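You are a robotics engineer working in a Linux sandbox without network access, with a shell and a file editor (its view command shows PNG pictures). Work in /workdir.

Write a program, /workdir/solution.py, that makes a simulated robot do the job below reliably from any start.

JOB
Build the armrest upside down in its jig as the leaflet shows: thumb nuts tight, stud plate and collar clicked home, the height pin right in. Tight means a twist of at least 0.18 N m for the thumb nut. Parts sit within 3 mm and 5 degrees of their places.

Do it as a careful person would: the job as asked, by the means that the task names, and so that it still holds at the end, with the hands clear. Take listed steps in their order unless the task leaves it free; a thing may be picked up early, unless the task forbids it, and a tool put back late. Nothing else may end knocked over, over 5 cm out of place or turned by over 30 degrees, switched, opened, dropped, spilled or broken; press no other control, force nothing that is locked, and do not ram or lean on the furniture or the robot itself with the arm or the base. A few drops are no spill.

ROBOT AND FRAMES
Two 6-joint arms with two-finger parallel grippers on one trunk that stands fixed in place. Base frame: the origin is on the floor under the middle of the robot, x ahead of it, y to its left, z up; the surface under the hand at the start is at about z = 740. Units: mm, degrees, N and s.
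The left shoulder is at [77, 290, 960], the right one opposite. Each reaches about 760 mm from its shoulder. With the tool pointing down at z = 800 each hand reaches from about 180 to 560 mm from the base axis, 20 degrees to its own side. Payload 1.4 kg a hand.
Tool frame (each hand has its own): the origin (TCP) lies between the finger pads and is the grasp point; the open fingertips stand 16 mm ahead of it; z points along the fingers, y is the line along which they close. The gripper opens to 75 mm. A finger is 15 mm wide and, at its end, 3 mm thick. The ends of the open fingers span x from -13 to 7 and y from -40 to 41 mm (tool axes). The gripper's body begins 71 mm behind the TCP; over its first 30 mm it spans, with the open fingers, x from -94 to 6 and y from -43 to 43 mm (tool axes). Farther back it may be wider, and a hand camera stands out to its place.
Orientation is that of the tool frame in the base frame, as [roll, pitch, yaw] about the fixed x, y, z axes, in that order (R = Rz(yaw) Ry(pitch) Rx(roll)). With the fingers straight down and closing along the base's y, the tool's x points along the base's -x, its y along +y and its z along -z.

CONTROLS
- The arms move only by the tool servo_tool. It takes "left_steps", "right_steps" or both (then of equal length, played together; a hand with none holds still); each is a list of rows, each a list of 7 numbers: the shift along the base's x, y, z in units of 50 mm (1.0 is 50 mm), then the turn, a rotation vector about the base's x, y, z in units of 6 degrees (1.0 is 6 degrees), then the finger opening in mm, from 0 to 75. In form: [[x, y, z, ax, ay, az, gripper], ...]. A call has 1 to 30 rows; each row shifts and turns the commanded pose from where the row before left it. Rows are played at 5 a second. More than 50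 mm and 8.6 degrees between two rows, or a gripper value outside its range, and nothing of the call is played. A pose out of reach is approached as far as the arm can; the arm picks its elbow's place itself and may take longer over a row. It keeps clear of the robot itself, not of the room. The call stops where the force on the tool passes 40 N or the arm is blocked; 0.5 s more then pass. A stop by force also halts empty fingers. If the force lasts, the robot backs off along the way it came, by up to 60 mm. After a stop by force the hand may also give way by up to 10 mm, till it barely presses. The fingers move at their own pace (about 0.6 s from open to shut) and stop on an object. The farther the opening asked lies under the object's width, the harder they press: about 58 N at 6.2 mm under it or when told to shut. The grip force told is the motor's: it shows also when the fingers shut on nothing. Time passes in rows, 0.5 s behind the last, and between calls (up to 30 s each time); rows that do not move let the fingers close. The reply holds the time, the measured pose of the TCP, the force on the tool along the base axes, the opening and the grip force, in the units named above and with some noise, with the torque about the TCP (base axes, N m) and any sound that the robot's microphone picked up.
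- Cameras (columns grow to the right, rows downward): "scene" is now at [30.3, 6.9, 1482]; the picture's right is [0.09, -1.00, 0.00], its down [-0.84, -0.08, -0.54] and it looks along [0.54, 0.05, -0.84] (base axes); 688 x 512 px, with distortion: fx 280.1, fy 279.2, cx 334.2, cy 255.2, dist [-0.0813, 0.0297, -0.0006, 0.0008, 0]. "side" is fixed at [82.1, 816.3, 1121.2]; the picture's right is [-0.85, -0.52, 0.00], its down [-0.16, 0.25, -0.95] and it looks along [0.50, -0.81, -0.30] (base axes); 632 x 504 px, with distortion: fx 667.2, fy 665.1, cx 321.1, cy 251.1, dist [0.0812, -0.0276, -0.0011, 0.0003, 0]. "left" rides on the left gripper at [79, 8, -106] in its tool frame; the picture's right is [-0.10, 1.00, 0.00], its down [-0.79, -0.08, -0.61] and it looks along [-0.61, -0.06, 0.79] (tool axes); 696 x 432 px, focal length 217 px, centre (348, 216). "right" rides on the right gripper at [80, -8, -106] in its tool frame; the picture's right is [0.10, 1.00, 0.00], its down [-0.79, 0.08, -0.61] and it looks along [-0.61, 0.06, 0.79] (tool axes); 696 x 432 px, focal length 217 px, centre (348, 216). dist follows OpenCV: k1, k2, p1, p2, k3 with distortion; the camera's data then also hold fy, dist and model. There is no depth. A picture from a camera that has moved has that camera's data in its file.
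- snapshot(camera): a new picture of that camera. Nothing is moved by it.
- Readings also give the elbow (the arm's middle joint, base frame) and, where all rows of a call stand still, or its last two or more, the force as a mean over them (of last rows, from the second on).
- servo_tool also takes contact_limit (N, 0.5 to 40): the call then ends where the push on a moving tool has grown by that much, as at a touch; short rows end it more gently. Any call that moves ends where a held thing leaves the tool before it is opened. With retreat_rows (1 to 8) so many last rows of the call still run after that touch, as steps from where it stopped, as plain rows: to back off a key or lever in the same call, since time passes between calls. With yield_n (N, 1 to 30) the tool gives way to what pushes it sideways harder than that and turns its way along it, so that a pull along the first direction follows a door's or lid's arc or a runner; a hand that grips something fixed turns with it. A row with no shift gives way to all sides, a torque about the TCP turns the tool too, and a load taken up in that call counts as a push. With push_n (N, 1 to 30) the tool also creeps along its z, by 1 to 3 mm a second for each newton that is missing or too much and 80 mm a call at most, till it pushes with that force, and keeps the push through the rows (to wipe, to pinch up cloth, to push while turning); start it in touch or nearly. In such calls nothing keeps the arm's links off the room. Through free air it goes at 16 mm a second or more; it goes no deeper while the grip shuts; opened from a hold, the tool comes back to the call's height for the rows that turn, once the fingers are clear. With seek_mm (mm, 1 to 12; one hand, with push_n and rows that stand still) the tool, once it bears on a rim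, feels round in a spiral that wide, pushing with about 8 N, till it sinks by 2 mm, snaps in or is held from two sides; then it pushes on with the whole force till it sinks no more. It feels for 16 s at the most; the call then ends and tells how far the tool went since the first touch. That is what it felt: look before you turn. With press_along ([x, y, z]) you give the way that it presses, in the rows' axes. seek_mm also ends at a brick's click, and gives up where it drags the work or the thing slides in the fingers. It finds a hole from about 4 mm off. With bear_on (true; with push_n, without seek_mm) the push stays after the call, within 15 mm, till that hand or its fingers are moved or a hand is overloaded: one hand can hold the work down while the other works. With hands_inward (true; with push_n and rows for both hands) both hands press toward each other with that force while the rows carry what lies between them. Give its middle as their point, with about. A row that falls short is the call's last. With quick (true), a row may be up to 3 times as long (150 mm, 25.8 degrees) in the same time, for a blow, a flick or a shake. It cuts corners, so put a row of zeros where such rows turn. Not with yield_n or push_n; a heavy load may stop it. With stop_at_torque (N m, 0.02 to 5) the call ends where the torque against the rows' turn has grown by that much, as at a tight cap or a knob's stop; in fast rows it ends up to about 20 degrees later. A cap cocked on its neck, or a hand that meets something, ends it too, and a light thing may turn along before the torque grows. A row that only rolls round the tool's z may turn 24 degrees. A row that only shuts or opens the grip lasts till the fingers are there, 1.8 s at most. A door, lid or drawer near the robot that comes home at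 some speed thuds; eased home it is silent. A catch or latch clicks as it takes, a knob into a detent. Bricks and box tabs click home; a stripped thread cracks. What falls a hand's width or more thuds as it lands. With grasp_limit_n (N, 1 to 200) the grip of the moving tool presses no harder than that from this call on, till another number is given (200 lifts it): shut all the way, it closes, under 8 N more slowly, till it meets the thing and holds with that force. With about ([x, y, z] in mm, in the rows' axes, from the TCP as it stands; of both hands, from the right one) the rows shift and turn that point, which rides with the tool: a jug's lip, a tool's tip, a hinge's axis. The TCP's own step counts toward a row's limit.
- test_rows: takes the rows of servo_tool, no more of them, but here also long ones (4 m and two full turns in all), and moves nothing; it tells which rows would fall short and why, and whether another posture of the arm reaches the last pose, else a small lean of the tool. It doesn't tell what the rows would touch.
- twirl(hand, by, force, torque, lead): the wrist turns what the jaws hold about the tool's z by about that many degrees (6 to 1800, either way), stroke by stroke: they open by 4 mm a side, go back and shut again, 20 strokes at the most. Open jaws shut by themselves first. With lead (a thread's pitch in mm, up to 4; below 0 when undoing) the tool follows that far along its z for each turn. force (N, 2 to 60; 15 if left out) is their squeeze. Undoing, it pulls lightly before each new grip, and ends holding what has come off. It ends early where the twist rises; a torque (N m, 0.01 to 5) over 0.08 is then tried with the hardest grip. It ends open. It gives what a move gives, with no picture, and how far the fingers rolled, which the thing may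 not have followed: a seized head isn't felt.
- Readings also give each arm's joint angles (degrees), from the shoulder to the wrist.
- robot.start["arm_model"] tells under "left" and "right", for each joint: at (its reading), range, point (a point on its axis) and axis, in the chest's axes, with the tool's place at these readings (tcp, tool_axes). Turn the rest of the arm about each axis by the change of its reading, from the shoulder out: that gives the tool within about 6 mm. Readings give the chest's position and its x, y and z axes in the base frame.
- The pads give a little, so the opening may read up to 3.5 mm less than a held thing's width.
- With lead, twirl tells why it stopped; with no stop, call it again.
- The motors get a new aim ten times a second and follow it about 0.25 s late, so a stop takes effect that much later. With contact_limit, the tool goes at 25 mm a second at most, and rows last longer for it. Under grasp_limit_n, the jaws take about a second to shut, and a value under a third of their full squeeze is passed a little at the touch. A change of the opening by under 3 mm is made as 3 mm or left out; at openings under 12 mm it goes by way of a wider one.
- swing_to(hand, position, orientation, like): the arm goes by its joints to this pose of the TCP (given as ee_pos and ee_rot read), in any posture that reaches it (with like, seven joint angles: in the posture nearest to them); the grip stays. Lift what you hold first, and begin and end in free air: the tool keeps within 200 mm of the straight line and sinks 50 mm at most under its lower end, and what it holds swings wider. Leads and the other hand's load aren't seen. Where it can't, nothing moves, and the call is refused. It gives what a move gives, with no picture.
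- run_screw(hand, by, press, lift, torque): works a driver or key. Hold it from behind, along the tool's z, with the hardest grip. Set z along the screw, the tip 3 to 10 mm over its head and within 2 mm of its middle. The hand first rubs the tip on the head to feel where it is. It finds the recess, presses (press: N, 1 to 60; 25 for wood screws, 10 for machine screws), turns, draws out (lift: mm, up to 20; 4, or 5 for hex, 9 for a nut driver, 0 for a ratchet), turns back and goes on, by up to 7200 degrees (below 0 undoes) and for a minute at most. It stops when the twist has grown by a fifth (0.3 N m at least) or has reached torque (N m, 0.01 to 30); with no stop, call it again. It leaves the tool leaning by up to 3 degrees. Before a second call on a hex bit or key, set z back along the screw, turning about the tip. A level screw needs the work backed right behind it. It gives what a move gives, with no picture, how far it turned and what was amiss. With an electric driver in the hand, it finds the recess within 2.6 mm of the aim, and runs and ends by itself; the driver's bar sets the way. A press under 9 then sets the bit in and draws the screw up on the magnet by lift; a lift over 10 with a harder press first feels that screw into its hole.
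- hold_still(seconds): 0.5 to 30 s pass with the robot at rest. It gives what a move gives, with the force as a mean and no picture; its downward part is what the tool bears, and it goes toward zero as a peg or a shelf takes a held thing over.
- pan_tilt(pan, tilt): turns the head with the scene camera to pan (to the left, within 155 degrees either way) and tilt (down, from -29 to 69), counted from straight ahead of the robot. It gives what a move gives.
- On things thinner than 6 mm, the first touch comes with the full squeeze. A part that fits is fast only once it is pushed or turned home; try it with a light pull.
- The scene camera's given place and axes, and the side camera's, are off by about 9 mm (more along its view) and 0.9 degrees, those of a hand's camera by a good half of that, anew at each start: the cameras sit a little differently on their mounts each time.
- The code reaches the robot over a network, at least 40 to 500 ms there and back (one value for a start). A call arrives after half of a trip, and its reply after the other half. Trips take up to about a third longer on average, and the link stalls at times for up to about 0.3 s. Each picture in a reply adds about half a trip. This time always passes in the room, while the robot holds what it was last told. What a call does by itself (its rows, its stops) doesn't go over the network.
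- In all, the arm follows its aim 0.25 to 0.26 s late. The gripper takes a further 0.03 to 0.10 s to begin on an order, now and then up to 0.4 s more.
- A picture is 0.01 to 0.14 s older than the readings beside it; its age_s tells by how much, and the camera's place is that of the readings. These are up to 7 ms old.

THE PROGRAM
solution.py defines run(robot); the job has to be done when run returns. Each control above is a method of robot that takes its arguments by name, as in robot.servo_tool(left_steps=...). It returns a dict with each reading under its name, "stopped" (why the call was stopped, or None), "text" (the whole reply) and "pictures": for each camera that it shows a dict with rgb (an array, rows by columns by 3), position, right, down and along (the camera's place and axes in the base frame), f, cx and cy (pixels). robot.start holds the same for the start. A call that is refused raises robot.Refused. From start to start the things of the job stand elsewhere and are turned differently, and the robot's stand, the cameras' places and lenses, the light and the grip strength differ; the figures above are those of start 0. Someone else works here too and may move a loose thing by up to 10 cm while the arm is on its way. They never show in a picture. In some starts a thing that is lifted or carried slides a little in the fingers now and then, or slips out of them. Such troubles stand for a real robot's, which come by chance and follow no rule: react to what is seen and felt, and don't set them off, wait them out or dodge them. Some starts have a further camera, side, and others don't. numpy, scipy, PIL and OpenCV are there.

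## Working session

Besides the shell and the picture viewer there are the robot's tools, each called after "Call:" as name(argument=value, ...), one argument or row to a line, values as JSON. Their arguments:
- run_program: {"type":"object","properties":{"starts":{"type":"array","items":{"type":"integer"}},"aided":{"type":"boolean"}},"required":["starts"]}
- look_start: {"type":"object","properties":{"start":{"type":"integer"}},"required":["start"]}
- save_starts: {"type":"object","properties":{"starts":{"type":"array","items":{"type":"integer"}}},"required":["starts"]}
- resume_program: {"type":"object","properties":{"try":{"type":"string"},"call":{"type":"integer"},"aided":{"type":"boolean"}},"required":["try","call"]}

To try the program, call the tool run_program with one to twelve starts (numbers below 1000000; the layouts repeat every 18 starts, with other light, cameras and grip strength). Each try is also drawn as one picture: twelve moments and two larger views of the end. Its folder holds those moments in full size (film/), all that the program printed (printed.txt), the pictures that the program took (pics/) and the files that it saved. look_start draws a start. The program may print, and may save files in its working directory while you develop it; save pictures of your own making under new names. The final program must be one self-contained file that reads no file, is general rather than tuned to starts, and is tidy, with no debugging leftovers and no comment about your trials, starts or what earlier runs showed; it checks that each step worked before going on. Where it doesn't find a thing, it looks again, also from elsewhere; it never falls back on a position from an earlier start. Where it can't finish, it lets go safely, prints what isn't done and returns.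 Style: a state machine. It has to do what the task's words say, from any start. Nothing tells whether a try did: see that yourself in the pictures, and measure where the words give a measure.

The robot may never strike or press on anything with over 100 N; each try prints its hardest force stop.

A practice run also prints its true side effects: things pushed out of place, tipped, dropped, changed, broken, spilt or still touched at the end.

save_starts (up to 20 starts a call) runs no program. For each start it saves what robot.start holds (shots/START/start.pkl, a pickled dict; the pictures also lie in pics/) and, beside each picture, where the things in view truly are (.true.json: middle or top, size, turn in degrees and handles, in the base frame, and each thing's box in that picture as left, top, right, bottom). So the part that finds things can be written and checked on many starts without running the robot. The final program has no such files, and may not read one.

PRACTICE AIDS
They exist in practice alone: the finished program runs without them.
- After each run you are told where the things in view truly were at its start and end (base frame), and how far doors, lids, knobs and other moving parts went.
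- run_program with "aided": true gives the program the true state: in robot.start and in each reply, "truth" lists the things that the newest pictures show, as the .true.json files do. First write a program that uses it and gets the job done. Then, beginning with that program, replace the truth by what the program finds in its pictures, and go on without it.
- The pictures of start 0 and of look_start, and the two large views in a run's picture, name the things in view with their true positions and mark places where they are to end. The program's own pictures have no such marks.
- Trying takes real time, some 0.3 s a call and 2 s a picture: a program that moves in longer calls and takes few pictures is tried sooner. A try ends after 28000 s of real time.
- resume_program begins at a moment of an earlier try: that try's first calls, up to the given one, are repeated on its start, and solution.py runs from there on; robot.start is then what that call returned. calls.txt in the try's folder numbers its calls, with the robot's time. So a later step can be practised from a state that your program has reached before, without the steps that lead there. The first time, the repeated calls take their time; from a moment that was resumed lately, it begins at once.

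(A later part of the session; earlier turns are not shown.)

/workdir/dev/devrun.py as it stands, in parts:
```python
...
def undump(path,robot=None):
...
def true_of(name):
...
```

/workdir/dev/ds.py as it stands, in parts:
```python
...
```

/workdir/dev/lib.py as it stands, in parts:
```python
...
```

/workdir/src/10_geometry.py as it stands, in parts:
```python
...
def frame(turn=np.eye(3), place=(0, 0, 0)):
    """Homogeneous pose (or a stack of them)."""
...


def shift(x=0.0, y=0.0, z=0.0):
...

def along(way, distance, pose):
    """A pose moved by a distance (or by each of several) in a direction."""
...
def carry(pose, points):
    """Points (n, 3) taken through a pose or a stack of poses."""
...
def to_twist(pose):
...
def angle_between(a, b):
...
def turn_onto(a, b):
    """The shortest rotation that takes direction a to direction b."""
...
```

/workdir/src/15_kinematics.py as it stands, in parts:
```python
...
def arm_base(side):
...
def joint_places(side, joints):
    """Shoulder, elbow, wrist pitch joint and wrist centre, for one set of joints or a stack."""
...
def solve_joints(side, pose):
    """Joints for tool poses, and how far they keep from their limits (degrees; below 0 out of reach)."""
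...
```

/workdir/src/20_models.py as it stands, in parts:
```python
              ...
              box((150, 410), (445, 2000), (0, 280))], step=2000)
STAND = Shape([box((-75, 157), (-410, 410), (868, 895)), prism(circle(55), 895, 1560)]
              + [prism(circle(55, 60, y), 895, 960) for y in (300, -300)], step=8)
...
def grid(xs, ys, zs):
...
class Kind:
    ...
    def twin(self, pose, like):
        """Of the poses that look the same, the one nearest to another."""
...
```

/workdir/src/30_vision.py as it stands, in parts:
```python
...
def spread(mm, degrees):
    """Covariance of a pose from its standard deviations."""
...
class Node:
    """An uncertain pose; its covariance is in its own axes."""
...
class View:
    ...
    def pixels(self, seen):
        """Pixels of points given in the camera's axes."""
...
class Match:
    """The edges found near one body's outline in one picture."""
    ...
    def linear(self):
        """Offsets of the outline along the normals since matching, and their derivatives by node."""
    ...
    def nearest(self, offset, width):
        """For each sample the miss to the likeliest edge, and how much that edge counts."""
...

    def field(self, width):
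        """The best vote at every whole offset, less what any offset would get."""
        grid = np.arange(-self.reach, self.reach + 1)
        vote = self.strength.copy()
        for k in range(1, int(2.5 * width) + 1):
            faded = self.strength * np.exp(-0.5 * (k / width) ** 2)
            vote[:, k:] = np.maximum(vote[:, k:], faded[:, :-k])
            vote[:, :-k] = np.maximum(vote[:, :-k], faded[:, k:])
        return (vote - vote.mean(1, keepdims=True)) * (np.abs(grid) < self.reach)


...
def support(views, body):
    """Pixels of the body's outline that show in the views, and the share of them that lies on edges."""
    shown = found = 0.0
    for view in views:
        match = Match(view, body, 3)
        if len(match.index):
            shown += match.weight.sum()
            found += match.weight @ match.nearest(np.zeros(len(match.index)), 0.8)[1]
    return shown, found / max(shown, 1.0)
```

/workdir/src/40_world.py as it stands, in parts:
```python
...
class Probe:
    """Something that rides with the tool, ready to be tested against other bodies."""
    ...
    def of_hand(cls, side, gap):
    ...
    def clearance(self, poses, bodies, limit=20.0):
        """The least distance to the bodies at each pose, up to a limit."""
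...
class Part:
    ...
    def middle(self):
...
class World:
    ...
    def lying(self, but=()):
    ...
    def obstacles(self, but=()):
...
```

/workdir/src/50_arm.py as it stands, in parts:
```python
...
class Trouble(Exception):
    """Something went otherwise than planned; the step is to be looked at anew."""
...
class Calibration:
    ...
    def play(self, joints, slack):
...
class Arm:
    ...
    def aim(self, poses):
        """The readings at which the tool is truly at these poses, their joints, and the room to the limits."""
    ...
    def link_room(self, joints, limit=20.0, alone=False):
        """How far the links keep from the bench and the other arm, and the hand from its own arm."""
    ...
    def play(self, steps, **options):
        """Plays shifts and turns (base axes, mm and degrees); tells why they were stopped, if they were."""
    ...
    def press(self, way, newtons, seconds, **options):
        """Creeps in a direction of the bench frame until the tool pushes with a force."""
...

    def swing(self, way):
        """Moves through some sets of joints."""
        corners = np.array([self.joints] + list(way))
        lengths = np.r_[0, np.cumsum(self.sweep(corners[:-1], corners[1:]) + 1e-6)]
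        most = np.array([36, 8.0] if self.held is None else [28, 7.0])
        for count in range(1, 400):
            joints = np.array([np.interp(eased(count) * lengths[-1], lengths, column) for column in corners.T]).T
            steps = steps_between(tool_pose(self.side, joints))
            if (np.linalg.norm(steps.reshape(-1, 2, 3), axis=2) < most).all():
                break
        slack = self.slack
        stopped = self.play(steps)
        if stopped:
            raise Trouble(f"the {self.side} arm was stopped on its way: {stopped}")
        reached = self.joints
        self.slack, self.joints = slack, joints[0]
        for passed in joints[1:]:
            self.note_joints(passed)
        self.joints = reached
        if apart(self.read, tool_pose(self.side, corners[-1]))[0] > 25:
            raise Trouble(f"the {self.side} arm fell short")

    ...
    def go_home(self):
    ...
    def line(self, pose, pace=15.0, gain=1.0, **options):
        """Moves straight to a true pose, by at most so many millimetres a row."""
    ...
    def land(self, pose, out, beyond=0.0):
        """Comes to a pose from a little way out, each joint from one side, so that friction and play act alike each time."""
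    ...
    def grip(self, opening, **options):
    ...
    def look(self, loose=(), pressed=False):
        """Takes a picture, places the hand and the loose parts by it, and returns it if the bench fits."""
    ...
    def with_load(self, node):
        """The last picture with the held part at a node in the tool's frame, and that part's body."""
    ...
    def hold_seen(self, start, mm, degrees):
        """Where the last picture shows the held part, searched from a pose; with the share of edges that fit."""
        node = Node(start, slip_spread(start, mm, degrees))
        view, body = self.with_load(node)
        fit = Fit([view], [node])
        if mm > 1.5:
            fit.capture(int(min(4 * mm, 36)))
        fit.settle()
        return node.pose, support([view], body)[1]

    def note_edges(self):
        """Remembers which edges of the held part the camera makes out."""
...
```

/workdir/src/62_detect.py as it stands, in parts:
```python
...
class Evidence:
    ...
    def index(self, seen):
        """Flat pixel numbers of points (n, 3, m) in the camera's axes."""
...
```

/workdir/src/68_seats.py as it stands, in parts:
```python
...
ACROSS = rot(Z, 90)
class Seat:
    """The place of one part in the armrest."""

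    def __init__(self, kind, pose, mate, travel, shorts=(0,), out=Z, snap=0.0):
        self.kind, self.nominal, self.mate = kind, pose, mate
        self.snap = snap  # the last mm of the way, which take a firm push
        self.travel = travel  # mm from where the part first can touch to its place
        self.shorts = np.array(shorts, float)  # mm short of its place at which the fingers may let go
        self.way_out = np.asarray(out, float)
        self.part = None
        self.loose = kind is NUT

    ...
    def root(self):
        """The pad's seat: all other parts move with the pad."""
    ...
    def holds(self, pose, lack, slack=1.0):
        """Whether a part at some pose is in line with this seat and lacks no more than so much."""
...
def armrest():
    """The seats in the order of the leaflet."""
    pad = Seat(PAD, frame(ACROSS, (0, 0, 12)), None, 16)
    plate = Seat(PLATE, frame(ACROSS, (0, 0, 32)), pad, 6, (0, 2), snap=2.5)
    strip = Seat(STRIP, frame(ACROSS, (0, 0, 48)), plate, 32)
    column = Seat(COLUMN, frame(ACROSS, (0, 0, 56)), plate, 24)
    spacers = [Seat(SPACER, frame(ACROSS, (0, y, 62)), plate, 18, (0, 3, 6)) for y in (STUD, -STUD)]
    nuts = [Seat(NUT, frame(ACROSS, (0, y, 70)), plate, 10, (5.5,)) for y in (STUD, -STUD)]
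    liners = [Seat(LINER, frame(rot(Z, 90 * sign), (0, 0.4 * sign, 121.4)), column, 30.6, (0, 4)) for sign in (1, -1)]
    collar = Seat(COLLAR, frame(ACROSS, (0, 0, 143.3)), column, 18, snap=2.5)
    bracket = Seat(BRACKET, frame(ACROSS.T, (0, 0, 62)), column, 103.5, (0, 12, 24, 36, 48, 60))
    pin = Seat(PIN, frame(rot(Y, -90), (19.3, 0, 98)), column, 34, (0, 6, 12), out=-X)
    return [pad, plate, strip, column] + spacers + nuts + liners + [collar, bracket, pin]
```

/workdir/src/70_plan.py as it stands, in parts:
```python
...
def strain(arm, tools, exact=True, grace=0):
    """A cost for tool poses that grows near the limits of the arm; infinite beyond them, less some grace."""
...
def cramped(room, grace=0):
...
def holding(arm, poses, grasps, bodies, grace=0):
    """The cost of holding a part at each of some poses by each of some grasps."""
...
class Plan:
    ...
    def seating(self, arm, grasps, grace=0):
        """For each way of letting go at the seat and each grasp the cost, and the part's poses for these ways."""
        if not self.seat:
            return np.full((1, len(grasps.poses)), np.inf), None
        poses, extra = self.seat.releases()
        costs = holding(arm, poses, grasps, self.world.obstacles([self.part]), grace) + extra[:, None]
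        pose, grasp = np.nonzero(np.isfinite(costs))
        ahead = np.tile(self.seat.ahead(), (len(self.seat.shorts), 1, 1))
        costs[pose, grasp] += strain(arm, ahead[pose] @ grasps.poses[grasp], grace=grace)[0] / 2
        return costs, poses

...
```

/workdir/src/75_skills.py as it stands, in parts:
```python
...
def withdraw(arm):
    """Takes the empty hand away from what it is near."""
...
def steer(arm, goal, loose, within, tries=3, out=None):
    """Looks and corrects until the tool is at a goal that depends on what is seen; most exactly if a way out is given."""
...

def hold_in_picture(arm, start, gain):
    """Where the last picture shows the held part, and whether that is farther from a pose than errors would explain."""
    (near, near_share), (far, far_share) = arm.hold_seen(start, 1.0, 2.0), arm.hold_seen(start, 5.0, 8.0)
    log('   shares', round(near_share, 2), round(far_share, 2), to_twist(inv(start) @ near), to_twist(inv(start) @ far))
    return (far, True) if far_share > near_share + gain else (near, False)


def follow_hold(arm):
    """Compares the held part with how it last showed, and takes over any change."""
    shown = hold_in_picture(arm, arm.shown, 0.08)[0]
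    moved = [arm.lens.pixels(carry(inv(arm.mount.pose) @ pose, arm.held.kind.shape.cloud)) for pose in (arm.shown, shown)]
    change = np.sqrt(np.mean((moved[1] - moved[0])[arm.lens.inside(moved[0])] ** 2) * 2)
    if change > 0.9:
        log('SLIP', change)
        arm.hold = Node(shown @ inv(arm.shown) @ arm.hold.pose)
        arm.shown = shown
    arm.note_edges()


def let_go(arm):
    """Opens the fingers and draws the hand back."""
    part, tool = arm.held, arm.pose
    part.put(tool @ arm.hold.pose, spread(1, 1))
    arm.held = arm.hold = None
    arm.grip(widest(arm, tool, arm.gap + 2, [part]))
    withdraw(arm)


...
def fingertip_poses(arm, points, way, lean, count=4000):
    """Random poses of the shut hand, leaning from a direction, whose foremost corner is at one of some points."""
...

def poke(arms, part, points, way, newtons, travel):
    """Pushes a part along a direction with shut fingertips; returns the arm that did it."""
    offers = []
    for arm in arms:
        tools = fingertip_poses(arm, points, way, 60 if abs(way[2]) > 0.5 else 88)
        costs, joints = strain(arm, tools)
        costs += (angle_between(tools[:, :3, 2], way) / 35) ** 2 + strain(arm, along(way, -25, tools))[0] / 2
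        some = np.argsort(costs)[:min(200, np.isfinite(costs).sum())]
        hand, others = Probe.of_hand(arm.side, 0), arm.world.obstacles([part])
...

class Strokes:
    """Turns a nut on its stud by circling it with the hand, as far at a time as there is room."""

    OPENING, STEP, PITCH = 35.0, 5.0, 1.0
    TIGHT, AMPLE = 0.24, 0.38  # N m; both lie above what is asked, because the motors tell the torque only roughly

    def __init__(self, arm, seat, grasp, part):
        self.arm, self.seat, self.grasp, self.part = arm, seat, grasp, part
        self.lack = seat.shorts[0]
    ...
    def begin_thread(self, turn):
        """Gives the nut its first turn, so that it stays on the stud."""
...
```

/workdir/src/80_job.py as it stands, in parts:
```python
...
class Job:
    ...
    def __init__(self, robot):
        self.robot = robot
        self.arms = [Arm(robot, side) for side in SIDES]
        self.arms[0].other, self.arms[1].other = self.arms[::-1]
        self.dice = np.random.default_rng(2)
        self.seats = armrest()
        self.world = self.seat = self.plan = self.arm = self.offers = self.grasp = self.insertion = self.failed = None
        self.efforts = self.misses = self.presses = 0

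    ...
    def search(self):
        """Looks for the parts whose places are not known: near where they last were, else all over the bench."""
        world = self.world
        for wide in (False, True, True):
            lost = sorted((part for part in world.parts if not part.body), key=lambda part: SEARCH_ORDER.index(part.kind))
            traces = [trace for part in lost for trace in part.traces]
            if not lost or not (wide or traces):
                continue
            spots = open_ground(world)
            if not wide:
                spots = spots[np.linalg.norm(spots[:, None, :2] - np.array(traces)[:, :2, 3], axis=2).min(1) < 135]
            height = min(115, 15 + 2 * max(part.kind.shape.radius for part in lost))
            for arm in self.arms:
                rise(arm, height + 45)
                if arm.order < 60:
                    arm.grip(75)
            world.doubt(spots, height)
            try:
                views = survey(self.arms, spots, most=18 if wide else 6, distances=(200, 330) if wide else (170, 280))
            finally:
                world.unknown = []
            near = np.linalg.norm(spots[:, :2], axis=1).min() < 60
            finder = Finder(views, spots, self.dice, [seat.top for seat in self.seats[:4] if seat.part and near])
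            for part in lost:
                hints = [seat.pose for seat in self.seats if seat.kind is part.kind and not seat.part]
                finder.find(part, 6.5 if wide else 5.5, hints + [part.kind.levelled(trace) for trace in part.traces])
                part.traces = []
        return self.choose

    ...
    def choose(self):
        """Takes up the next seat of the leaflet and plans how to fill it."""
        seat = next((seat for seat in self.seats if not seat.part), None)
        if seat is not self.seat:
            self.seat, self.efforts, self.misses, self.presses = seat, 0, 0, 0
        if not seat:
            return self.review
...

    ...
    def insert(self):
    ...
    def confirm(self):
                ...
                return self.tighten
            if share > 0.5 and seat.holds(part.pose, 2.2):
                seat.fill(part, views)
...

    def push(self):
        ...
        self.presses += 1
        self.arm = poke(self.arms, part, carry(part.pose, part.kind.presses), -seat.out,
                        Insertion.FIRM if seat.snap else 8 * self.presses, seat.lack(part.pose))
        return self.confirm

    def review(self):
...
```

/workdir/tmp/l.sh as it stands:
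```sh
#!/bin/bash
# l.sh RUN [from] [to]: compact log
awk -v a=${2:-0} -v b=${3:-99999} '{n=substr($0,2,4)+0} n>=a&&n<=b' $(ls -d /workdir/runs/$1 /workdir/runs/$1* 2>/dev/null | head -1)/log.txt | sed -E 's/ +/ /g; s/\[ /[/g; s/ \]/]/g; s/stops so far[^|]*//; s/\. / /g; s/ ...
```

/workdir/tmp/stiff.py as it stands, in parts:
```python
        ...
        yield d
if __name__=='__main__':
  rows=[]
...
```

View /workdir/tmp/a.png

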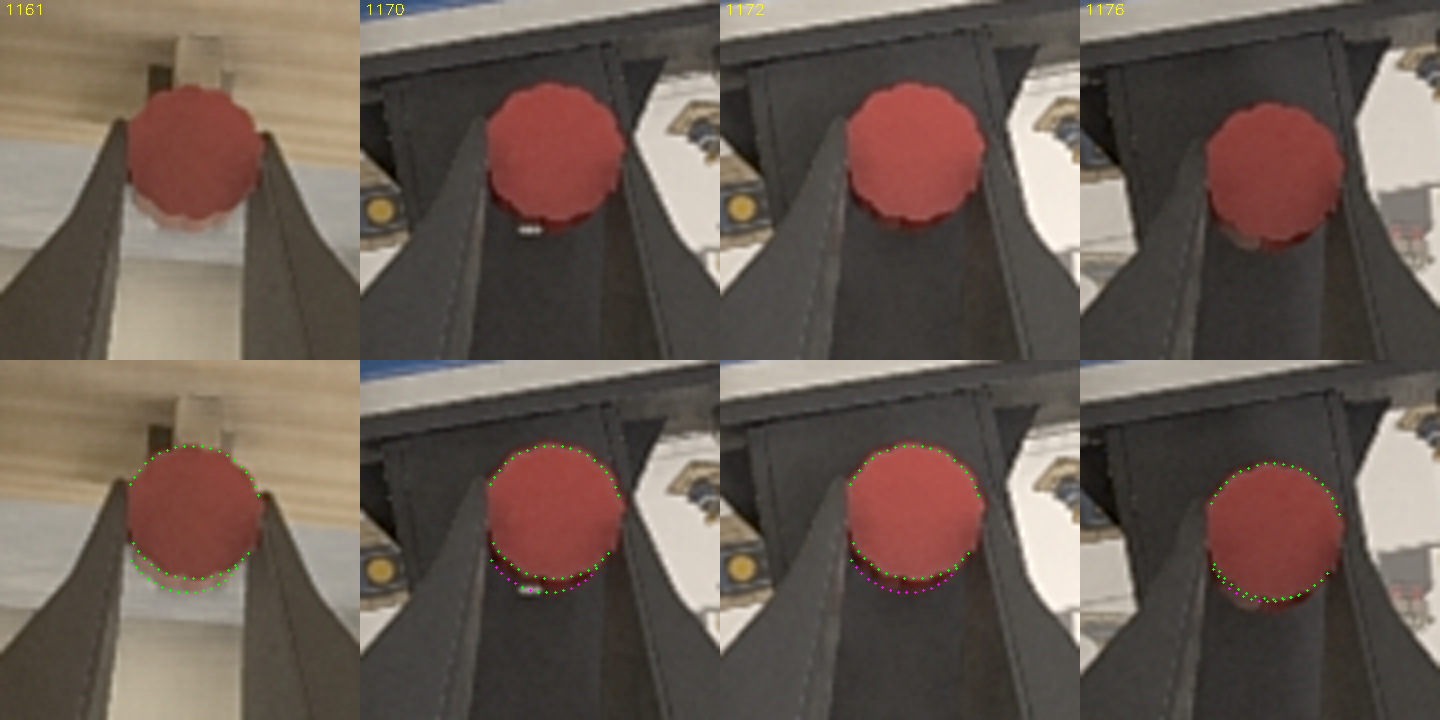

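```bash
cd /workdir; cat runs/0[12][0-9]*/raw.txt runs/03*/raw.txt | grep -vE "^(#|time|left_|right_|chest|head|left joints|right joints|stops so far)" | sed -E 's/[0-9.]+/N/g' | sort | uniq -c | sort -rn | head -20 | cut -c1-220; W=170 tmp/l.sh 031 1310 1315; cat tmp/t11.py
```

```text
   1943 taken
     10 heard: snap
      8 right hand out of reach, approached as far as the arm can: row N (row N: the arm would meet the robot's body; short by N mm and N degrees)
      6 the right tool went since the first touch: [N, N, -N]
      5 stopped in row N (right hand): the force on the tool passed its limit at N N (the readings are from after the stop); the commanded pose is now the measured one
      4 the left tool went since the first touch: [N, N, -N]
      3 stopped in row N (right hand): it sank and bears again, or is held from two sides; the commanded pose is now the measured one
      3 stopped in row N (left hand): it sank and bears again, or is held from two sides; the commanded pose is now the measured one
      2 the right tool went since the first touch: [N, N, N]
      2 the right tool went since the first touch: [-N, N, -N]
      2 the left tool went since the first touch: [-N, N, -N]
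      2 stopped in row N (left hand): the held thing left the tool; the commanded pose is now the measured one
      2 stopped in row N (left hand): the force on the tool changed by as much as was asked; the commanded pose now lies on the row's line, as far along as the tool got
      2 left hand out of reach, approached as far as the arm can: row N (row N: the arm would meet the robot's body; short by N mm and N degrees)
      1 the right tool went since the first touch: [N, -N, -N]
      1 the right tool went since the first touch: [-N, -N, -N]
      1 the left tool went since the first touch: [N, N, N]
      1 the left tool went since the first touch: [N, -N, N]
      1 the left tool went since the first touch: [N, -N, -N]
      1 the left tool went since the first touch: [-N, -N, -N]
[1310 2162 92] servo l 1 [-1.8 -0.56 -0.28 0.38 0.19 -0.39] g 0.0 -> [447.8 41 851.6] F [0.9 -1.2 -1.1] T [-0.02 -0.01 0] gap 0.0 45.3 
[1311 2162 92] servo l 1 [-1.52 -0.55 -0.51 0.15 0.25 -0.34] g 0.0 -> [446.5 40.7 850.7] F [0.3 -0.7 -2.1] T [-0.04 -0.07 -0.01] gap 0.0 45.1 
[1312 2162 92] look left q0.70 miss [-0.37 0.65 0.31 -0.06 -0.09 -0.02]
[1312 2162 92] steer [0.57 0.71 -0.64] [-0.12 -0.09 -0.04]
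[1313 2165 92] servo l 10 [0 0 0 0 0 0] g 0.0 {'push_n': 6} -> [462.6 40.2 846.3] F [-4.4 0.9 0.6] T [0 0.01 0.04] gap 0.0 45.2 
[1314 2169 92] servo l 13 [0 0 0 0 0 0] g 0.0 {'push_n': 8} -> [504.6 41.6 852.7] F [-1.6 0.6 0.3] T [-0.05 -0.04 0.01] gap 0.0 45.1 
[1315 2170 92] servo l 6 [0 0 0 0 0 0] g 0.0 {'push_n': 1} -> [511.5 41.5 852.7] F [-1.6 0.2 1.3] T [-0.02 -0.01 0.04] gap 0.0 44.7 
import sys,time; sys.path.insert(0,'dev')
from lib import *
for s in map(int,sys.argv[1:]):
    d=undump(f'tmp/found{s}.pkl'); w=d['world']; out=[]; t=time.time()
    for p,seat in zip(w.parts,armrest()):
        pl=Plan(w,d['arms'],p,seat); f=pl.picks()
        if not f: out.append(p.kind.name.split()[-1]+' NONE')
        else:
            _,c,a,g,T=f[0]; direct=np.isfinite(pl.seating(a,g)[0].min())
            out.append('%s %s%.0f%s%s'%(p.kind.name.split()[-1],a.side[0],c,'' if direct else ' RG',' sk%.0f'%g.skews[0] if g.skews[0] else '')+(' w%.0f'%g.widths[0] if p.kind in (PAD,BRACKET) else ''))
        p.put(seat.nominal,spread(1,1)); p.seated=True
    print(s,'; '.join(out),'%.0fs'%(time.time()-t),flush=True)
```

```bash
cd /workdir; cp -r src /tmp/src_before_031; python - <<'EOF'
import re
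def sub(path, old, new, count=1):
    s=open(path).read()
    assert s.count(old)>=1, (path, old[:60])
    assert count!=1 or s.count(old)==1, (path, old[:60], s.count(old))
    open(path,'w').write(s.replace(old,new))

# ---- vision: what one outline explains and another does not
sub('src/30_vision.py','''    def field(self, width):''','''    def votes(self):
        """For each sample the length of outline that lies on an edge."""
        return self.weight * self.nearest(np.zeros(len(self.index)), 0.8)[1] if len(self.index) else np.zeros(0)

    def beyond(self, other):
        """The length of the edges that this outline lies on and another one does not."""
        if not len(self.index) or not len(other.index):
            return self.votes().sum()
        offsets = self.pixels[:, None] - other.pixels
        shared = ((np.linalg.norm(offsets, axis=2) < 6) & (np.abs(np.sum(offsets * other.normals, 2)) < 1.2)
                  & (np.abs(self.normals @ other.normals.T) > 0.8))
        return self.votes() @ ~shared.any(1)

    def field(self, width):''')
sub('src/30_vision.py','''    shown = found = 0.0
    for view in views:
        match = Match(view, body, 3)
        if len(match.index):
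            shown += match.weight.sum()
            found += match.weight @ match.nearest(np.zeros(len(match.index)), 0.8)[1]
    return shown, found / max(shown, 1.0)''','''    matches = [Match(view, body, 3) for view in views]
    shown = sum(match.weight.sum() for match in matches)
    return shown, sum(match.votes().sum() for match in matches) / max(shown, 1.0)''')
sub('src/50_arm.py','''searched from a pose; with the share of edges that fit."""''','''searched from a pose; with the edges that it lies on."""''')
sub('src/50_arm.py','''        return node.pose, support([view], body)[1]''','''        return node.pose, Match(view, body, 3)''')
sub('src/50_arm.py','''    def swing(self, way):''','''    def nudge(self, way, distance, pace=2.5):
        """Shifts the aim of the motors in a direction of the bench frame, wherever the tool is held up."""
        count = int(distance / pace) + 1
        self.play(np.outer(np.r_[np.ones(count), 0], np.r_[self.world.base[:3, :3].T @ way, 0, 0, 0]) * distance / count)

    def swing(self, way):''')
s=open('src/75_skills.py').read()
a=s.index('def hold_in_picture'); b=s.index('def let_go')
s=s[:a]+'''def hold_in_picture(arm, start, gain):
    """Where the last picture shows the held part, and whether that is farther from a pose than errors would explain."""
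    (near, near_edges), (far, far_edges) = arm.hold_seen(start, 1.0, 2.0), arm.hold_seen(start, 5.0, 8.0)
    better = (far_edges.beyond(near_edges) - near_edges.beyond(far_edges)) / max(near_edges.weight.sum(), 30)
    log('   shares', round(near_edges.votes().sum() / max(near_edges.weight.sum(), 1), 2), round(better, 2), to_twist(inv(start) @ near), to_twist(inv(start) @ far))
    return (far, True) if better > gain else (near, False)


def follow_hold(arm):
    """Compares the held part with how it last showed, and takes over any change."""
    shown, moved = hold_in_picture(arm, arm.shown, 0.08)
    node = Node(shown)
    edges = Match(*arm.with_load(node), 3)
    node.pose = arm.shown
    change = np.sqrt(edges.linear()[0] ** 2 @ edges.votes() / (edges.votes().sum() + 10)) if len(edges.index) else 0
    if moved or change > 0.6:
        log('SLIP', change, to_twist(inv(arm.shown) @ shown))
        arm.hold = Node(shown @ inv(arm.shown) @ arm.hold.pose)
        arm.shown = shown
    arm.note_edges()


'''+s[b:]
a=s.index('def poke('); b=s.index('class Strokes')
s=s[:a]+'''def bring_fingertips(arms, part, points, way, travel):
    """Sets shut fingertips just before one of some points of a part, to push along a direction; gives arm and pose."""
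    offers = []
    for arm in arms:
        tools = fingertip_poses(arm, points, way, 60 if abs(way[2]) > 0.5 else 88)
        costs, joints = strain(arm, tools)
        costs += (angle_between(tools[:, :3, 2], way) / 35) ** 2 + strain(arm, along(way, -25, tools))[0] / 2
        some = np.argsort(costs)[:min(200, np.isfinite(costs).sum())]
        hand, others = Probe.of_hand(arm.side, 0), arm.world.obstacles([part])
        room = np.min([hand.clearance(along(way, travel, tools[some]), others, 8), arm.link_room(joints[some], 8, alone=True),
                       2 * hand.clearance(along(way, -4, tools[some]), [part.body], 4) - 4], 0)
        offers += [(cost, arm, tool) for cost, tool in zip(costs[some] + cramped(room), tools[some]) if np.isfinite(cost)]
    if not offers:
        raise Trouble(f"no way to push the {part.kind.name}")
    _, arm, tool = min(offers, key=lambda offer: offer[0])
    log('poke', arm.side, to_twist(tool))
    withdraw(arm.other)
    arm.other.go_home()
    withdraw(arm)
    arm.grip(0)
    arm.travel(arm.aim(along(way, -25, tool))[1])
    steer(arm, lambda: along(way, -25, tool), [], 5.0, 1)
    steer(arm, lambda: along(way, -4, tool), [], 1.5, 2, -way)
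    return arm, tool


def poke(arms, part, way, newtons, travel):
    """Pushes a part down with a force, or sideways by a distance, since the armrest tips easily; gives the arm."""
    arm, tool = bring_fingertips(arms, part, carry(part.pose, part.kind.presses), way, travel)
    if way[2] < -0.5:
        arm.press(way, min(newtons, 6), 1.6 + travel / 12)
        arm.press(way, newtons, 2.6)
        arm.press(way, 1, 1.2)
    else:
        arm.nudge(way, 4 + min(travel, 7) + 2.5)
    arm.line(along(way, -25, tool), pace=5)
    arm.grip(30)
    return arm


def back_out(arm, seat):
    """Draws the held part off its seat."""
    arm.line(along(seat.out, seat.travel + 10 - seat.lack(arm.pose @ arm.hold.pose), arm.pose), pace=5)


class Insertion:
    """Brings the held part to its seat and works it in."""

    GENTLE, FIRM, TRIES = 5.0, 27.0, 9

    def __init__(self, arm, seat, release):
        self.arm, self.seat = arm, seat
        self.short = seat.lack(release)
        self.turn = inv(seat.pose) @ along(seat.out, -self.short, release)
        self.depth = min(seat.travel - max(self.short, seat.snap), 6)
        self.seen = None

    def goal(self, height, aside=(0, 0, 0)):
        return lambda: shift(*aside) @ along(self.seat.out, height, self.seat.pose @ self.turn) @ inv(self.arm.hold.pose)

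    def lack(self):
        """How far the part still has to go, by a new picture; a push on the column may have rocked the armrest."""
        arm, seat = self.arm, self.seat
        rocking = [seat.root.part] if seat.mate and seat.mate.kind is COLUMN else []
        resting = [(part.node, part.node.pose, part.node.cov) for part in rocking]
        for part in rocking:
            part.node.cov = spread((0.4, 0.8, 0.8), (4, 0.3, 0.3))
        arm.look(rocking, pressed=True)
        follow_hold(arm)
        self.seen = arm.view.chain[0].pose @ arm.hold.pose
        for node, pose, cov in resting:
            log('rock', to_twist(inv(pose) @ node.pose))
            self.seen = pose @ inv(node.pose) @ self.seen
            node.pose, node.cov = pose, cov
        log('lack', to_twist(inv(seat.pose) @ seat.kind.twin(self.seen, seat.pose)), true_of(seat.kind.name))
        return seat.lack(self.seen)

    def in_line(self):
        """Whether the last picture shows the part square over its seat."""
        return self.seat.holds(self.seen, self.seat.travel, slack=1.5)

    def approach(self):
        ahead = self.goal(self.seat.travel + 12)
        self.arm.travel(self.arm.aim(ahead())[1])
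        steer(self.arm, ahead, self.seat.guides, 5.0, 1)

    def make_room(self):
        """Shoves the liner that is already in up to its own end of the column."""
        travel, wall = self.seat.travel, self.seat.pose[:3, 0]
        steer(self.arm, self.goal(travel + 4, 5 * wall), self.seat.guides, 1.5, 2)
        for height, aside in ((travel - 5, 5), (travel - 5, -3), (travel - 4, 1), (travel + 6, 1)):
            self.arm.line(self.goal(height, aside * wall)(), pace=2.5)

    def work_in(self):
        """Sets the part on its seat, each time where the opening is then likeliest to be; tells whether it went in."""
        arm, seat = self.arm, self.seat
        spots = grid(*2 * [np.arange(-4, 4.1, 0.4)], 0) @ turn_onto(Z, seat.out).T
        close = np.exp(-0.5 * np.sum((spots[:, None] - spots) ** 2, 2) / 0.9 ** 2)
        odds = np.exp(-0.5 * np.sum(spots ** 2, 1) / 1.5 ** 2)
        spots = spots + seat.roomy * seat.pose[:3, 0]
        for attempt in range(self.TRIES):
            if seat.kind is LINER and not seat.roomy and attempt % 4 == 0:
                self.make_room()
            spot = np.argmax(close @ odds)
            hover = self.goal(seat.travel + 3.5, spots[spot])
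            arm.land(hover(), seat.out)
            steer(arm, hover, seat.guides, 0.9, 1 if attempt else 3, seat.out)
            arm.land(hover(), seat.out, beyond=3.5 + max(self.depth, 5))
            if self.feed() and self.sink():
                return True
            reached = np.linalg.norm(spots - self.seen[:3, 3] + (seat.pose @ self.turn)[:3, 3], axis=1).argmin()
            odds *= (1 - 0.6 * close[spot]) * (1 - 0.6 * close[reached])
            back_out(arm, seat)
        return False

    def feed(self):
        """Moves the part past each edge on which it may catch; tells whether it followed."""
        edges = self.seat.edges
        for before, edge in zip(edges[:1] + edges, edges):
            if edge - self.depth < self.short:
                break
            if edge < before:
                self.arm.nudge(-self.seat.out, before - edge)
            if self.lack() > edge - self.depth / 2 or not self.in_line():
                return False
        return True

    def sink(self):
        """Brings the part the rest of the way; tells whether it is far enough in to be let go."""
        arm, seat = self.arm, self.seat
        if seat.kind is PIN:
            arm.nudge(-seat.out, max(seat.lack(self.seen) - self.short, 0) + 2 * (self.short < 1))
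            return self.lack() < self.short + 5
        if seat.kind is NUT:
            arm.press(-Z, self.GENTLE, 1.4)
            Strokes(arm, seat, inv(arm.hold.pose), arm.held).begin_thread(self.turn)
        elif self.short > seat.snap or seat.kind is LINER:
            arm.line(self.goal(self.short, -0.5 * seat.roomy * seat.pose[:3, 0])(), pace=4, contact_limit=18)
            return self.lack() < self.short + min(4, (seat.travel - self.short) / 2)
        else:
            arm.press(-Z, self.GENTLE, 1.4 + seat.travel / 14)
        lack = self.lack()
        if seat.snap or lack > self.short + 2.5 and self.in_line():
            arm.press(-Z, self.FIRM if seat.snap else 2.5 * self.GENTLE, 2.4)
            lack = self.lack()
        arm.press(-Z, 1, 1.6)
        return lack < max(self.short + 2.5, seat.travel / 3, seat.snap + 2)


'''+s[b:]
open('src/75_skills.py','w').write(s)

sub('src/68_seats.py','''    def __init__(self, kind, pose, mate, travel, shorts=(0,), out=Z, snap=0.0):
        self.kind, self.nominal, self.mate = kind, pose, mate
        self.snap = snap  # the last mm of the way, which take a firm push
        self.travel = travel  # mm from where the part first can touch to its place
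''','''    def __init__(self, kind, pose, mate, edges, shorts=(0,), out=Z, snap=0.0, roomy=0.0, play=2.6):
        self.kind, self.nominal, self.mate = kind, pose, mate
        self.edges, self.travel = edges, edges[0]  # mm short of its place at which the part may catch on something
        self.snap = snap  # the last mm of the way, which take a firm push
        self.roomy = roomy  # mm along its own x to where it enters more easily
        self.play = play  # mm that it may seem to lack when it is home
''')
s=open('src/68_seats.py').read()
a=s.index('    pad = Seat(PAD')
s=s[:a]+'''    pad = Seat(PAD, frame(ACROSS, (0, 0, 12)), None, [16])
    plate = Seat(PLATE, frame(ACROSS, (0, 0, 32)), pad, [6], (0, 2), snap=2.5)
    strip = Seat(STRIP, frame(ACROSS, (0, 0, 48)), plate, [32])
    column = Seat(COLUMN, frame(ACROSS, (0, 0, 56)), plate, [24])
    spacers = [Seat(SPACER, frame(ACROSS, (0, y, 62)), plate, [18], (0, 3, 6)) for y in (STUD, -STUD)]
    nuts = [Seat(NUT, frame(ACROSS, (0, y, 70)), plate, [10], (5.5,)) for y in (STUD, -STUD)]
    liners = [Seat(LINER, frame(ACROSS, (0, 0.5, 121.4)), column, [30.6], (0, 4), roomy=-2),
              Seat(LINER, frame(ACROSS.T, (0, -0.1, 121.4)), column, [40, 30.6], (0, 4))]
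    collar = Seat(COLLAR, frame(ACROSS, (0, 0, 143.3)), column, [18], snap=2.5)
    bracket = Seat(BRACKET, frame(ACROSS.T, (0, 0, 62)), column, [103.5], (0, 12, 24, 36, 48, 60))
    pin = Seat(PIN, frame(rot(Y, -90), (19.3, 0, 98)), column, [34, 26, 18, 11], (0, 5, 12), out=-X, play=1.1)
    return [pad, plate, strip, column] + spacers + nuts + liners + [collar, bracket, pin]
'''
open('src/68_seats.py','w').write(s)
sub('src/70_plan.py','''        costs = holding(arm, poses, grasps, self.world.obstacles([self.part]), grace) + extra[:, None]
''','''        costs = holding(arm, poses, grasps, self.world.obstacles([self.part]), grace) + extra[:, None]
        if self.part.kind is LINER:
            costs[:, np.abs(grasps.poses[:, 1, 1]) < 0.7] = np.inf
''')
sub('src/80_job.py','''            if share > 0.5 and seat.holds(part.pose, 2.2):''','''            if share > 0.5 and seat.snap and self.clicks() == self.heard and self.presses < 2 and seat.holds(part.pose, seat.snap + 3):
                return self.push
            if share > 0.5 and seat.holds(part.pose, seat.play + 0.5 * self.presses):''')
sub('src/80_job.py','''        self.arm = poke(self.arms, part, carry(part.pose, part.kind.presses), -seat.out,
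                        Insertion.FIRM if seat.snap else 8 * self.presses, seat.lack(part.pose))
        return self.confirm
''','''        self.arm = poke(self.arms, part, -seat.out, Insertion.FIRM if seat.snap else 8 * self.presses, max(seat.lack(part.pose), 0))
        return self.confirm

    def clicks(self):
        return sum(arm.clicks for arm in self.arms)
''')
sub('src/80_job.py','''            self.seat, self.efforts, self.misses, self.presses = seat, 0, 0, 0
''','''            self.seat, self.efforts, self.misses, self.presses, self.heard = seat, 0, 0, 0, self.clicks()
''')
sub('src/80_job.py','self.efforts = self.misses = self.presses = 0','self.efforts = self.misses = self.presses = self.heard = 0')
sub('src/80_job.py','''            near = np.linalg.norm(spots[:, :2], axis=1).min() < 60
''','''            if not views:
                continue
            near = np.linalg.norm(spots[:, :2], axis=1).min() < 60
''')
EOF
grep -h "out of reach" runs/0[12][0-9]*/log.txt runs/03*/log.txt | sed -E 's/ +/ /g' | cut -c1-60,130-330 | head; (timeout 280 python tmp/t11.py 0 1 2 3 4 5 6 7 8 > tmp/o1.txt & timeout 280 python tmp/t11.py 9 10 11 12 13 14 15 16 17 > tmp/o2.txt; wait); cat tmp/o1.txt tmp/o2.txt
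```

```text
[1096 1798 54] servo r 10 [-143.38 18.76 -194.48 -8.55 21.39-0.03] gap 8.0 60.4 right hand out of reach, approached as far as the arm can: row 10 (row 10: the arm would meet the robot's body; short by 8.0 mm and 1.0 degrees) | stops so far: 1, the hardest at 40
[1097 1799 54] servo r 1 [ -8.19 5.71 -10.71 -0.35 0.21 -0.0] gap 8.0 60.5 right hand out of reach, approached as far as the arm can: row 1 (row 1: the arm would meet the robot's body; short by 15.0 mm and 0.0 degrees) | stops so far: 1, the hardest at 40 N
[1098 1800 54] servo r 1 [ -7.79 5.91 -10.51 -0.35 0.21 -0.0ap 8.0 59.6 right hand out of reach, approached as far as the arm can: row 1 (row 1: the arm would meet the robot's body; short by 14.0 mm and 0.0 degrees) | stops so far: 1, the hardest at 40 N
[1100 1801 54] servo r 2 [ -8.59 6.09 -27.16 -0.29 -0.01 -0.2] gap 8.0 60.0 right hand out of reach, approached as far as the arm can: row 1 (row 1: the arm would meet the robot's body; short by 15.0 mm and 0.0 degrees) | stops so far: 1, the hardest at 40 N
[1101 1802 54] servo r 2 [ -8.59 6.19 -27.06 -0.29 -0.01 -0.02] gap 8.0 60.0 right hand out of reach, approached as far as the arm can: row 1 (row 1: the arm would meet the robot's body; short by 14.0 mm and 0.0 degrees) | stops so far: 1, the hardest at 40 N
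[1103 1803 55] servo r 2 [ -8.48 6.38 -27.02 -0.29 -0.03 -0.] gap 8.0 59.6 right hand out of reach, approached as far as the arm can: row 1 (row 1: the arm would meet the robot's body; short by 15.0 mm and 0.0 degrees) | stops so far: 1, the hardest at 40 N
[1104 1804 55] servo r 2 [ -8.48 6.38 -27.02 -0.29 -0.03 -0.1] gap 8.0 60.5 right hand out of reach, approached as far as the arm can: row 1 (row 1: the arm would meet the robot's body; short by 15.0 mm and 0.0 degrees) | stops so far: 1, the hardest at 40 N
[1106 1805 55] servo r 8 [0. 0. 0. 0. 0. 0.] g 0.0 {'push_n'8.0 60.0 right hand out of reach, approached as far as the arm can: row 1 (row 1: the arm would meet the robot's body; short by 0.0 mm and 0.0 degrees) | stops so far: 1, the hardest at 40 N
[1123 1830 56] servo l 5 [ -0.94 -1.74 -10.44 -0.14 0.01 0.04] gap 26.0 0.1 left hand out of reach, approached as far as the arm can: row 4 (row 4: the arm would meet the robot's body; short by 3.0 mm and 0.0 degrees) | stops so far: 1, the hardest at 40 N
[1127 1836 57] servo l 10 [-0.74 -1.42 -8.98 0.39 0.03 0.39]gap 26.0 0.0 left hand out of reach, approached as far as the arm can: row 7 (row 7: the arm would meet the robot's body; short by 3.0 mm and 0.0 degrees) | stops so far: 1, the hardest at 40 N
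0 pad r5 sk4 w60; plate l14 RG sk5; strip l4 sk5; column l1; spacer r9 sk11; spacer r9; nut r4; nut l5; liner r4; liner l13 RG; collar r2; bracket r6 w8; pin r4 31s
1 pad l4 sk8 w62; plate l14 RG; strip l3 sk3; column l1; spacer l7; spacer r5; nut l3; nut r2; liner r8 RG; liner r8 RG; collar r2; bracket r14 RG w8; pin r4 20s
2 pad r2 w58; plate l4; strip l5 sk8; column l2; spacer r8; spacer r5; nut r3; nut r1; liner r4; liner r3; collar r2; bracket r8 w8; pin r4 9s
3 pad r11 RG sk12 w22; plate l3; strip l6 RG sk11; column l2; spacer l7; spacer r6; nut l3; nut r2; liner r4; liner r4; collar r2; bracket r6 RG sk12 w42; pin r4 12s
4 pad r2 w58; plate l14 RG sk5; strip l5 sk5; column l2; spacer r8; spacer r7; nut r2; nut r1; liner r3; liner r3; collar r2; bracket r4 w38; pin r4 14s
5 pad l10 sk17 w62; plate l3; strip l5 sk7; column l1; spacer NONE; spacer r6; nut r4; nut r2; liner r9 RG; liner r10 RG; collar r3; bracket r13 RG w12; pin r4 22s
6 pad l3 w58; plate l15 RG sk0; strip NONE; column l2; spacer r9; spacer r7; nut r4; nut r2; liner r10 RG; liner r10 RG; collar r2; bracket r14 RG w12; pin r4 14s
7 pad r1 w58; plate l14 RG sk5; strip l5 sk8; column l2; spacer r8; spacer r6; nut r2; nut r1; liner r9 RG; liner r3; collar r2; bracket r14 RG w8; pin r4 16s
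8 pad r12 RG sk13 w22; plate l15 RG sk2; strip l12 RG sk19; column l2; spacer r10; spacer r6; nut r4; nut r2; liner r10 RG; liner r13 RG; collar r2; bracket r6 w8; pin r4 14s
9 pad l6 RG sk14 w62; plate l3; strip l4 RG sk4; column l1; spacer r10; spacer r7; nut r4; nut r3; liner r7 RG; liner r4; collar r2; bracket r10 w38; pin r4 17s
10 pad r6 sk11 w62; plate l5; strip l5 sk7; column l2; spacer r8 RG sk2; spacer r5; nut r4; nut r1; liner r3; liner r8 RG; collar r2; bracket r14 RG w8; pin r4 20s
11 pad r2 w58; plate l4; strip l7 sk12; column l2; spacer l8; spacer r4; nut r3; nut r1; liner r3; liner r3; collar r3; bracket r9 RG w38; pin r4 10s
12 pad l1 w58; plate l3; strip l3 sk4; column l1; spacer l7; spacer r6; nut l3; nut r2; liner r4; liner r8 RG; collar r2; bracket r13 RG w8; pin r4 10s
13 pad l5 sk7 w62; plate l4; strip l5 sk6; column l2; spacer r8; spacer r5; nut r3; nut r1; liner r4; liner r9 RG; collar r2; bracket r14 RG w12; pin r4 13s
14 pad r2 w58; plate l4; strip l4 sk7; column l2; spacer r8; spacer r8; nut r3; nut r1; liner r3; liner r4; collar r2; bracket r4 w38; pin r4 8s
15 pad r3 w58; plate l5; strip NONE; column l2; spacer r9; spacer r7; nut r4; nut r14 RG; liner r7; liner r6; collar r2; bracket r4 w38; pin r4 8s
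16 pad l2 w58; plate l15 RG; strip l5 sk7; column l2; spacer r8; spacer r5; nut r4; nut r1; liner r8 RG; liner r4; collar r2; bracket r10 RG w38; pin r4 16s
17 pad r1 w58; plate r4; strip r6 sk7; column r3; spacer r5; spacer r5; nut r2; nut r1; liner r2; liner r7 RG; collar r1; bracket r5 w38; pin r4 11s
```

```bash
cd /workdir; python - <<'EOF'
import glob,re,sys
sys.path.insert(0,'dev')
from lib import *
for f in sorted(glob.glob('runs/0[123][0-9]*/raw.txt')):
    for blk in open(f).read().split('\n# '):
        if 'out of reach' in blk:
            side='left' if 'left hand out' in blk else 'right'
            g=lambda k: np.array(eval(re.search(side+'_'+k+r': (\[.*?\])',blk).group(1)))
            P=frame(Rotation.from_euler('xyz',g('ee_rot'),degrees=True).as_matrix(),g('ee_pos'))
            j=solve_joints(side,P)[0]
            print(f[5:17],blk.split()[0],side,g('ee_pos'),'z',P[:3,2],'x',P[:3,0],'j',j.round(0),'wrist',joint_places(side,j)[3].round(0),'cam',carry(P,[(88,0,-113)])[0].round(0))
EOF
```

```text
031_start1/r 1096 right [217.3 138.8 806. ] z [ 0.19  0.5  -0.84] x [-0.3  -0.79 -0.54] j [ 70.  34. 105.   8.   1.   1.] wrist [198.  90. 970.] cam [169.  13. 854.]
031_start1/r 1097 right [216.9 138.6 805.8] z [ 0.19  0.5  -0.84] x [-0.3  -0.79 -0.54] j [ 71.  34. 105.   8.   1.   1.] wrist [198.  89. 970.] cam [169.  12. 853.]
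031_start1/r 1098 right [216.9 138.6 805.7] z [ 0.19  0.5  -0.84] x [-0.3  -0.79 -0.54] j [ 71.  34. 105.   8.   1.   1.] wrist [198.  89. 969.] cam [169.  12. 853.]
031_start1/r 1100 right [216.9 138.5 805.6] z [ 0.19  0.5  -0.84] x [-0.3  -0.79 -0.54] j [ 71.  34. 105.   8.   1.   1.] wrist [198.  89. 969.] cam [169.  12. 853.]
031_start1/r 1101 right [216.8 138.5 805.5] z [ 0.19  0.5  -0.84] x [-0.3  -0.79 -0.54] j [ 71.  34. 105.   8.   1.   1.] wrist [198.  89. 969.] cam [169.  12. 853.]
031_start1/r 1103 right [216.8 138.5 805.5] z [ 0.19  0.5  -0.84] x [-0.3  -0.79 -0.54] j [ 71.  34. 105.   8.   1.   1.] wrist [198.  89. 969.] cam [169.  12. 853.]
031_start1/r 1104 right [216.5 138.1 805.4] z [ 0.19  0.5  -0.84] x [-0.3  -0.79 -0.54] j [ 71.  34. 105.   8.   1.   1.] wrist [197.  89. 969.] cam [168.  12. 853.]
031_start1/r 1106 right [216.5 138.1 805.3] z [ 0.19  0.5  -0.84] x [-0.3  -0.79 -0.54] j [ 71.  34. 105.   8.   1.   1.] wrist [197.  89. 969.] cam [168.  12. 853.]
031_start1/r 1123 left [225.5 114.1 782.7] z [-0.09 -0.37 -0.93] x [ 0.39  0.84 -0.37] j [-45.   8. 147.  14.  19.  68.] wrist [224. 138. 953.] cam [271. 229. 855.]
031_start1/r 1127 left [225.4 111.7 782.7] z [-0.09 -0.37 -0.92] x [ 0.39  0.84 -0.37] j [-45.   8. 147.  13.  19.  67.] wrist [224. 136. 953.] cam [270. 227. 854.]
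```

```bash
cd /workdir; sed -i 's/^STAND = Shape(\[box((-75, 157), (-410, 410), (868, 895)), prism(circle(55), 895, 1560)\]/STAND = Shape([box((-75, 180), (-410, 410), (850, 905)), prism(circle(70), 895, 1560)]/' src/20_models.py; timeout 200 python - <<'EOF'
import sys; sys.path.insert(0,'dev')
from lib import *
for s in range(18):
    d=undump(f'tmp/found{s}.pkl'); w=d['world']; b=inv(w.base)
    out=[]
    for k in (0,2):
        p=w.parts[k]; m=carry(b,[p.middle])[0]
        out.append('%s bench %s yaw %.0f dist L %.0f R %.0f'%(p.kind.name,p.middle.round(0),np.degrees(np.arctan2(p.pose[1,0],p.pose[0,0]))%180,*[np.linalg.norm((m-arm_base(x))[:2]) for x in SIDES]))
    print(s,'jig at',b[:2,3].round(0),'yaw %.0f'%np.degrees(np.arctan2(b[1,0],b[0,0])),*out,'leaflet x %.0f'%w.leaflet.pose[0,3])
EOF
```

```text
0 jig at [508.  54.] yaw 1 arm pad bench [107.  26.  12.] yaw 73 dist L 597 R 673 glide strip bench [100. 275.  20.] yaw 89 dist L 546 R 833 leaflet x 210
1 jig at [519.  53.] yaw 0 arm pad bench [122.   9.  12.] yaw 92 dist L 627 R 685 glide strip bench [101. 275.  20.] yaw 89 dist L 558 R 841 leaflet x 208
2 jig at [506.   1.] yaw -0 arm pad bench [-205. -114.   12.] yaw 49 dist L 479 R 305 glide strip bench [101. 275.  20.] yaw 90 dist L 547 R 794 leaflet x 171
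3 jig at [502.  57.] yaw 1 arm pad bench [171. -41.  11.] yaw 92 dist L 675 R 691 glide strip bench [101. 275.  20.] yaw 89 dist L 540 R 831 leaflet x 218
4 jig at [517. -41.] yaw 0 arm pad bench [-210.   -1.   13.] yaw 100 dist L 422 R 356 glide strip bench [100. 275.  20.] yaw 89 dist L 560 R 771 leaflet x 192
5 jig at [513.  34.] yaw 0 arm pad bench [128. -10.  11.] yaw 83 dist L 643 R 665 glide strip bench [101. 275.  20.] yaw 89 dist L 553 R 822 leaflet x 207
6 jig at [566.   7.] yaw 0 arm pad bench [-194.   -1.   12.] yaw 43 dist L 430 R 436 glide strip bench [100. 275.  20.] yaw 89 dist L 605 R 840 leaflet x 218
7 jig at [508. -46.] yaw 0 arm pad bench [-174.   -6.   12.] yaw 71 dist L 447 R 369 glide strip bench [101. 275.  20.] yaw 89 dist L 551 R 761 leaflet x 191
8 jig at [558.   1.] yaw 0 arm pad bench [145. -21.  12.] yaw 75 dist L 718 R 701 glide strip bench [101. 275.  20.] yaw 89 dist L 598 R 831 leaflet x 218
9 jig at [528.  58.] yaw -0 arm pad bench [112.   2.  12.] yaw 81 dist L 627 R 682 glide strip bench [100. 275.  20.] yaw 89 dist L 569 R 851 leaflet x 194
10 jig at [496. -65.] yaw 0 arm pad bench [105. -27.  12.] yaw 92 dist L 668 R 580 glide strip bench [101. 275.  20.] yaw 89 dist L 543 R 740 leaflet x 180
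11 jig at [520.   2.] yaw 0 arm pad bench [-191.    5.   12.] yaw 150 dist L 399 R 408 glide strip bench [100. 275.  20.] yaw 89 dist L 559 R 804 leaflet x 205
12 jig at [517.  54.] yaw 0 arm pad bench [-221.  -44.   12.] yaw 36 dist L 375 R 389 glide strip bench [101. 275.  20.] yaw 89 dist L 557 R 840 leaflet x 202
13 jig at [495.  -9.] yaw -0 arm pad bench [105.  -6.  12.] yaw 96 dist L 626 R 610 glide strip bench [100. 275.  20.] yaw 89 dist L 539 R 780 leaflet x 204
14 jig at [514. -15.] yaw -1 arm pad bench [-159.  -16.   12.] yaw 92 dist L 441 R 401 glide strip bench [100. 275.  20.] yaw 89 dist L 559 R 790 leaflet x 195
15 jig at [570.   1.] yaw -0 arm pad bench [-185.   33.   12.] yaw 48 dist L 420 R 466 glide strip bench [101. 275.  20.] yaw 89 dist L 612 R 840 leaflet x 203
16 jig at [497.  16.] yaw 0 arm pad bench [-194.  -67.   13.] yaw 174 dist L 428 R 347 glide strip bench [101. 275.  20.] yaw 89 dist L 535 R 798 leaflet x 191
17 jig at [ 460. -271.] yaw -46 arm pad bench [-137.  -44.   12.] yaw 108 dist L 572 R 289 glide strip bench [100. 275.  20.] yaw 89 dist L 804 R 683 leaflet x 171
```

```bash
cd /workdir; cat > tmp/map.py <<'EOF'
import sys; sys.path.insert(0,'dev')
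from lib import *
def draw(w,title):
    im=np.full((330,520,3),235,np.uint8); px=lambda p:np.c_[260-p[:,1]*.55,150-p[:,0]*.55].astype(np.int32)
    for b,c in [(w.bench,(210,180,130)),(w.rests,(150,110,60)),(w.leaflet,(255,255,255))]+[(p.body,{'black':(40,40,40),'blue':(40,80,220),'white':(250,250,250),'metal':(130,130,140),'yellow':(230,190,0),'grey':(100,100,100),'red':(220,30,30)}[p.kind.material]) for p in w.lying()]:
        for s in b.shape.solids:
            h=cv2.convexHull(px(carry(b.pose,s.points))); cv2.fillConvexPoly(im,h,c); cv2.polylines(im,[h],True,(90,90,90),1)
    cv2.putText(im,title,(4,16),0,.6,(200,0,0),2); return im
if __name__=='__main__':
    ims=[draw(undump(f'tmp/found{s}.pkl')['world'],s) for s in sys.argv[1:]]
    while len(ims)%2: ims.append(0*ims[0])
    cv2.imwrite('tmp/a.png',np.vstack([np.hstack(ims[i:i+2]) for i in range(0,len(ims),2)])[...,::-1])
EOF
timeout 100 python tmp/map.py 3 6 8 15 5 2
```

```text
(no output)
```

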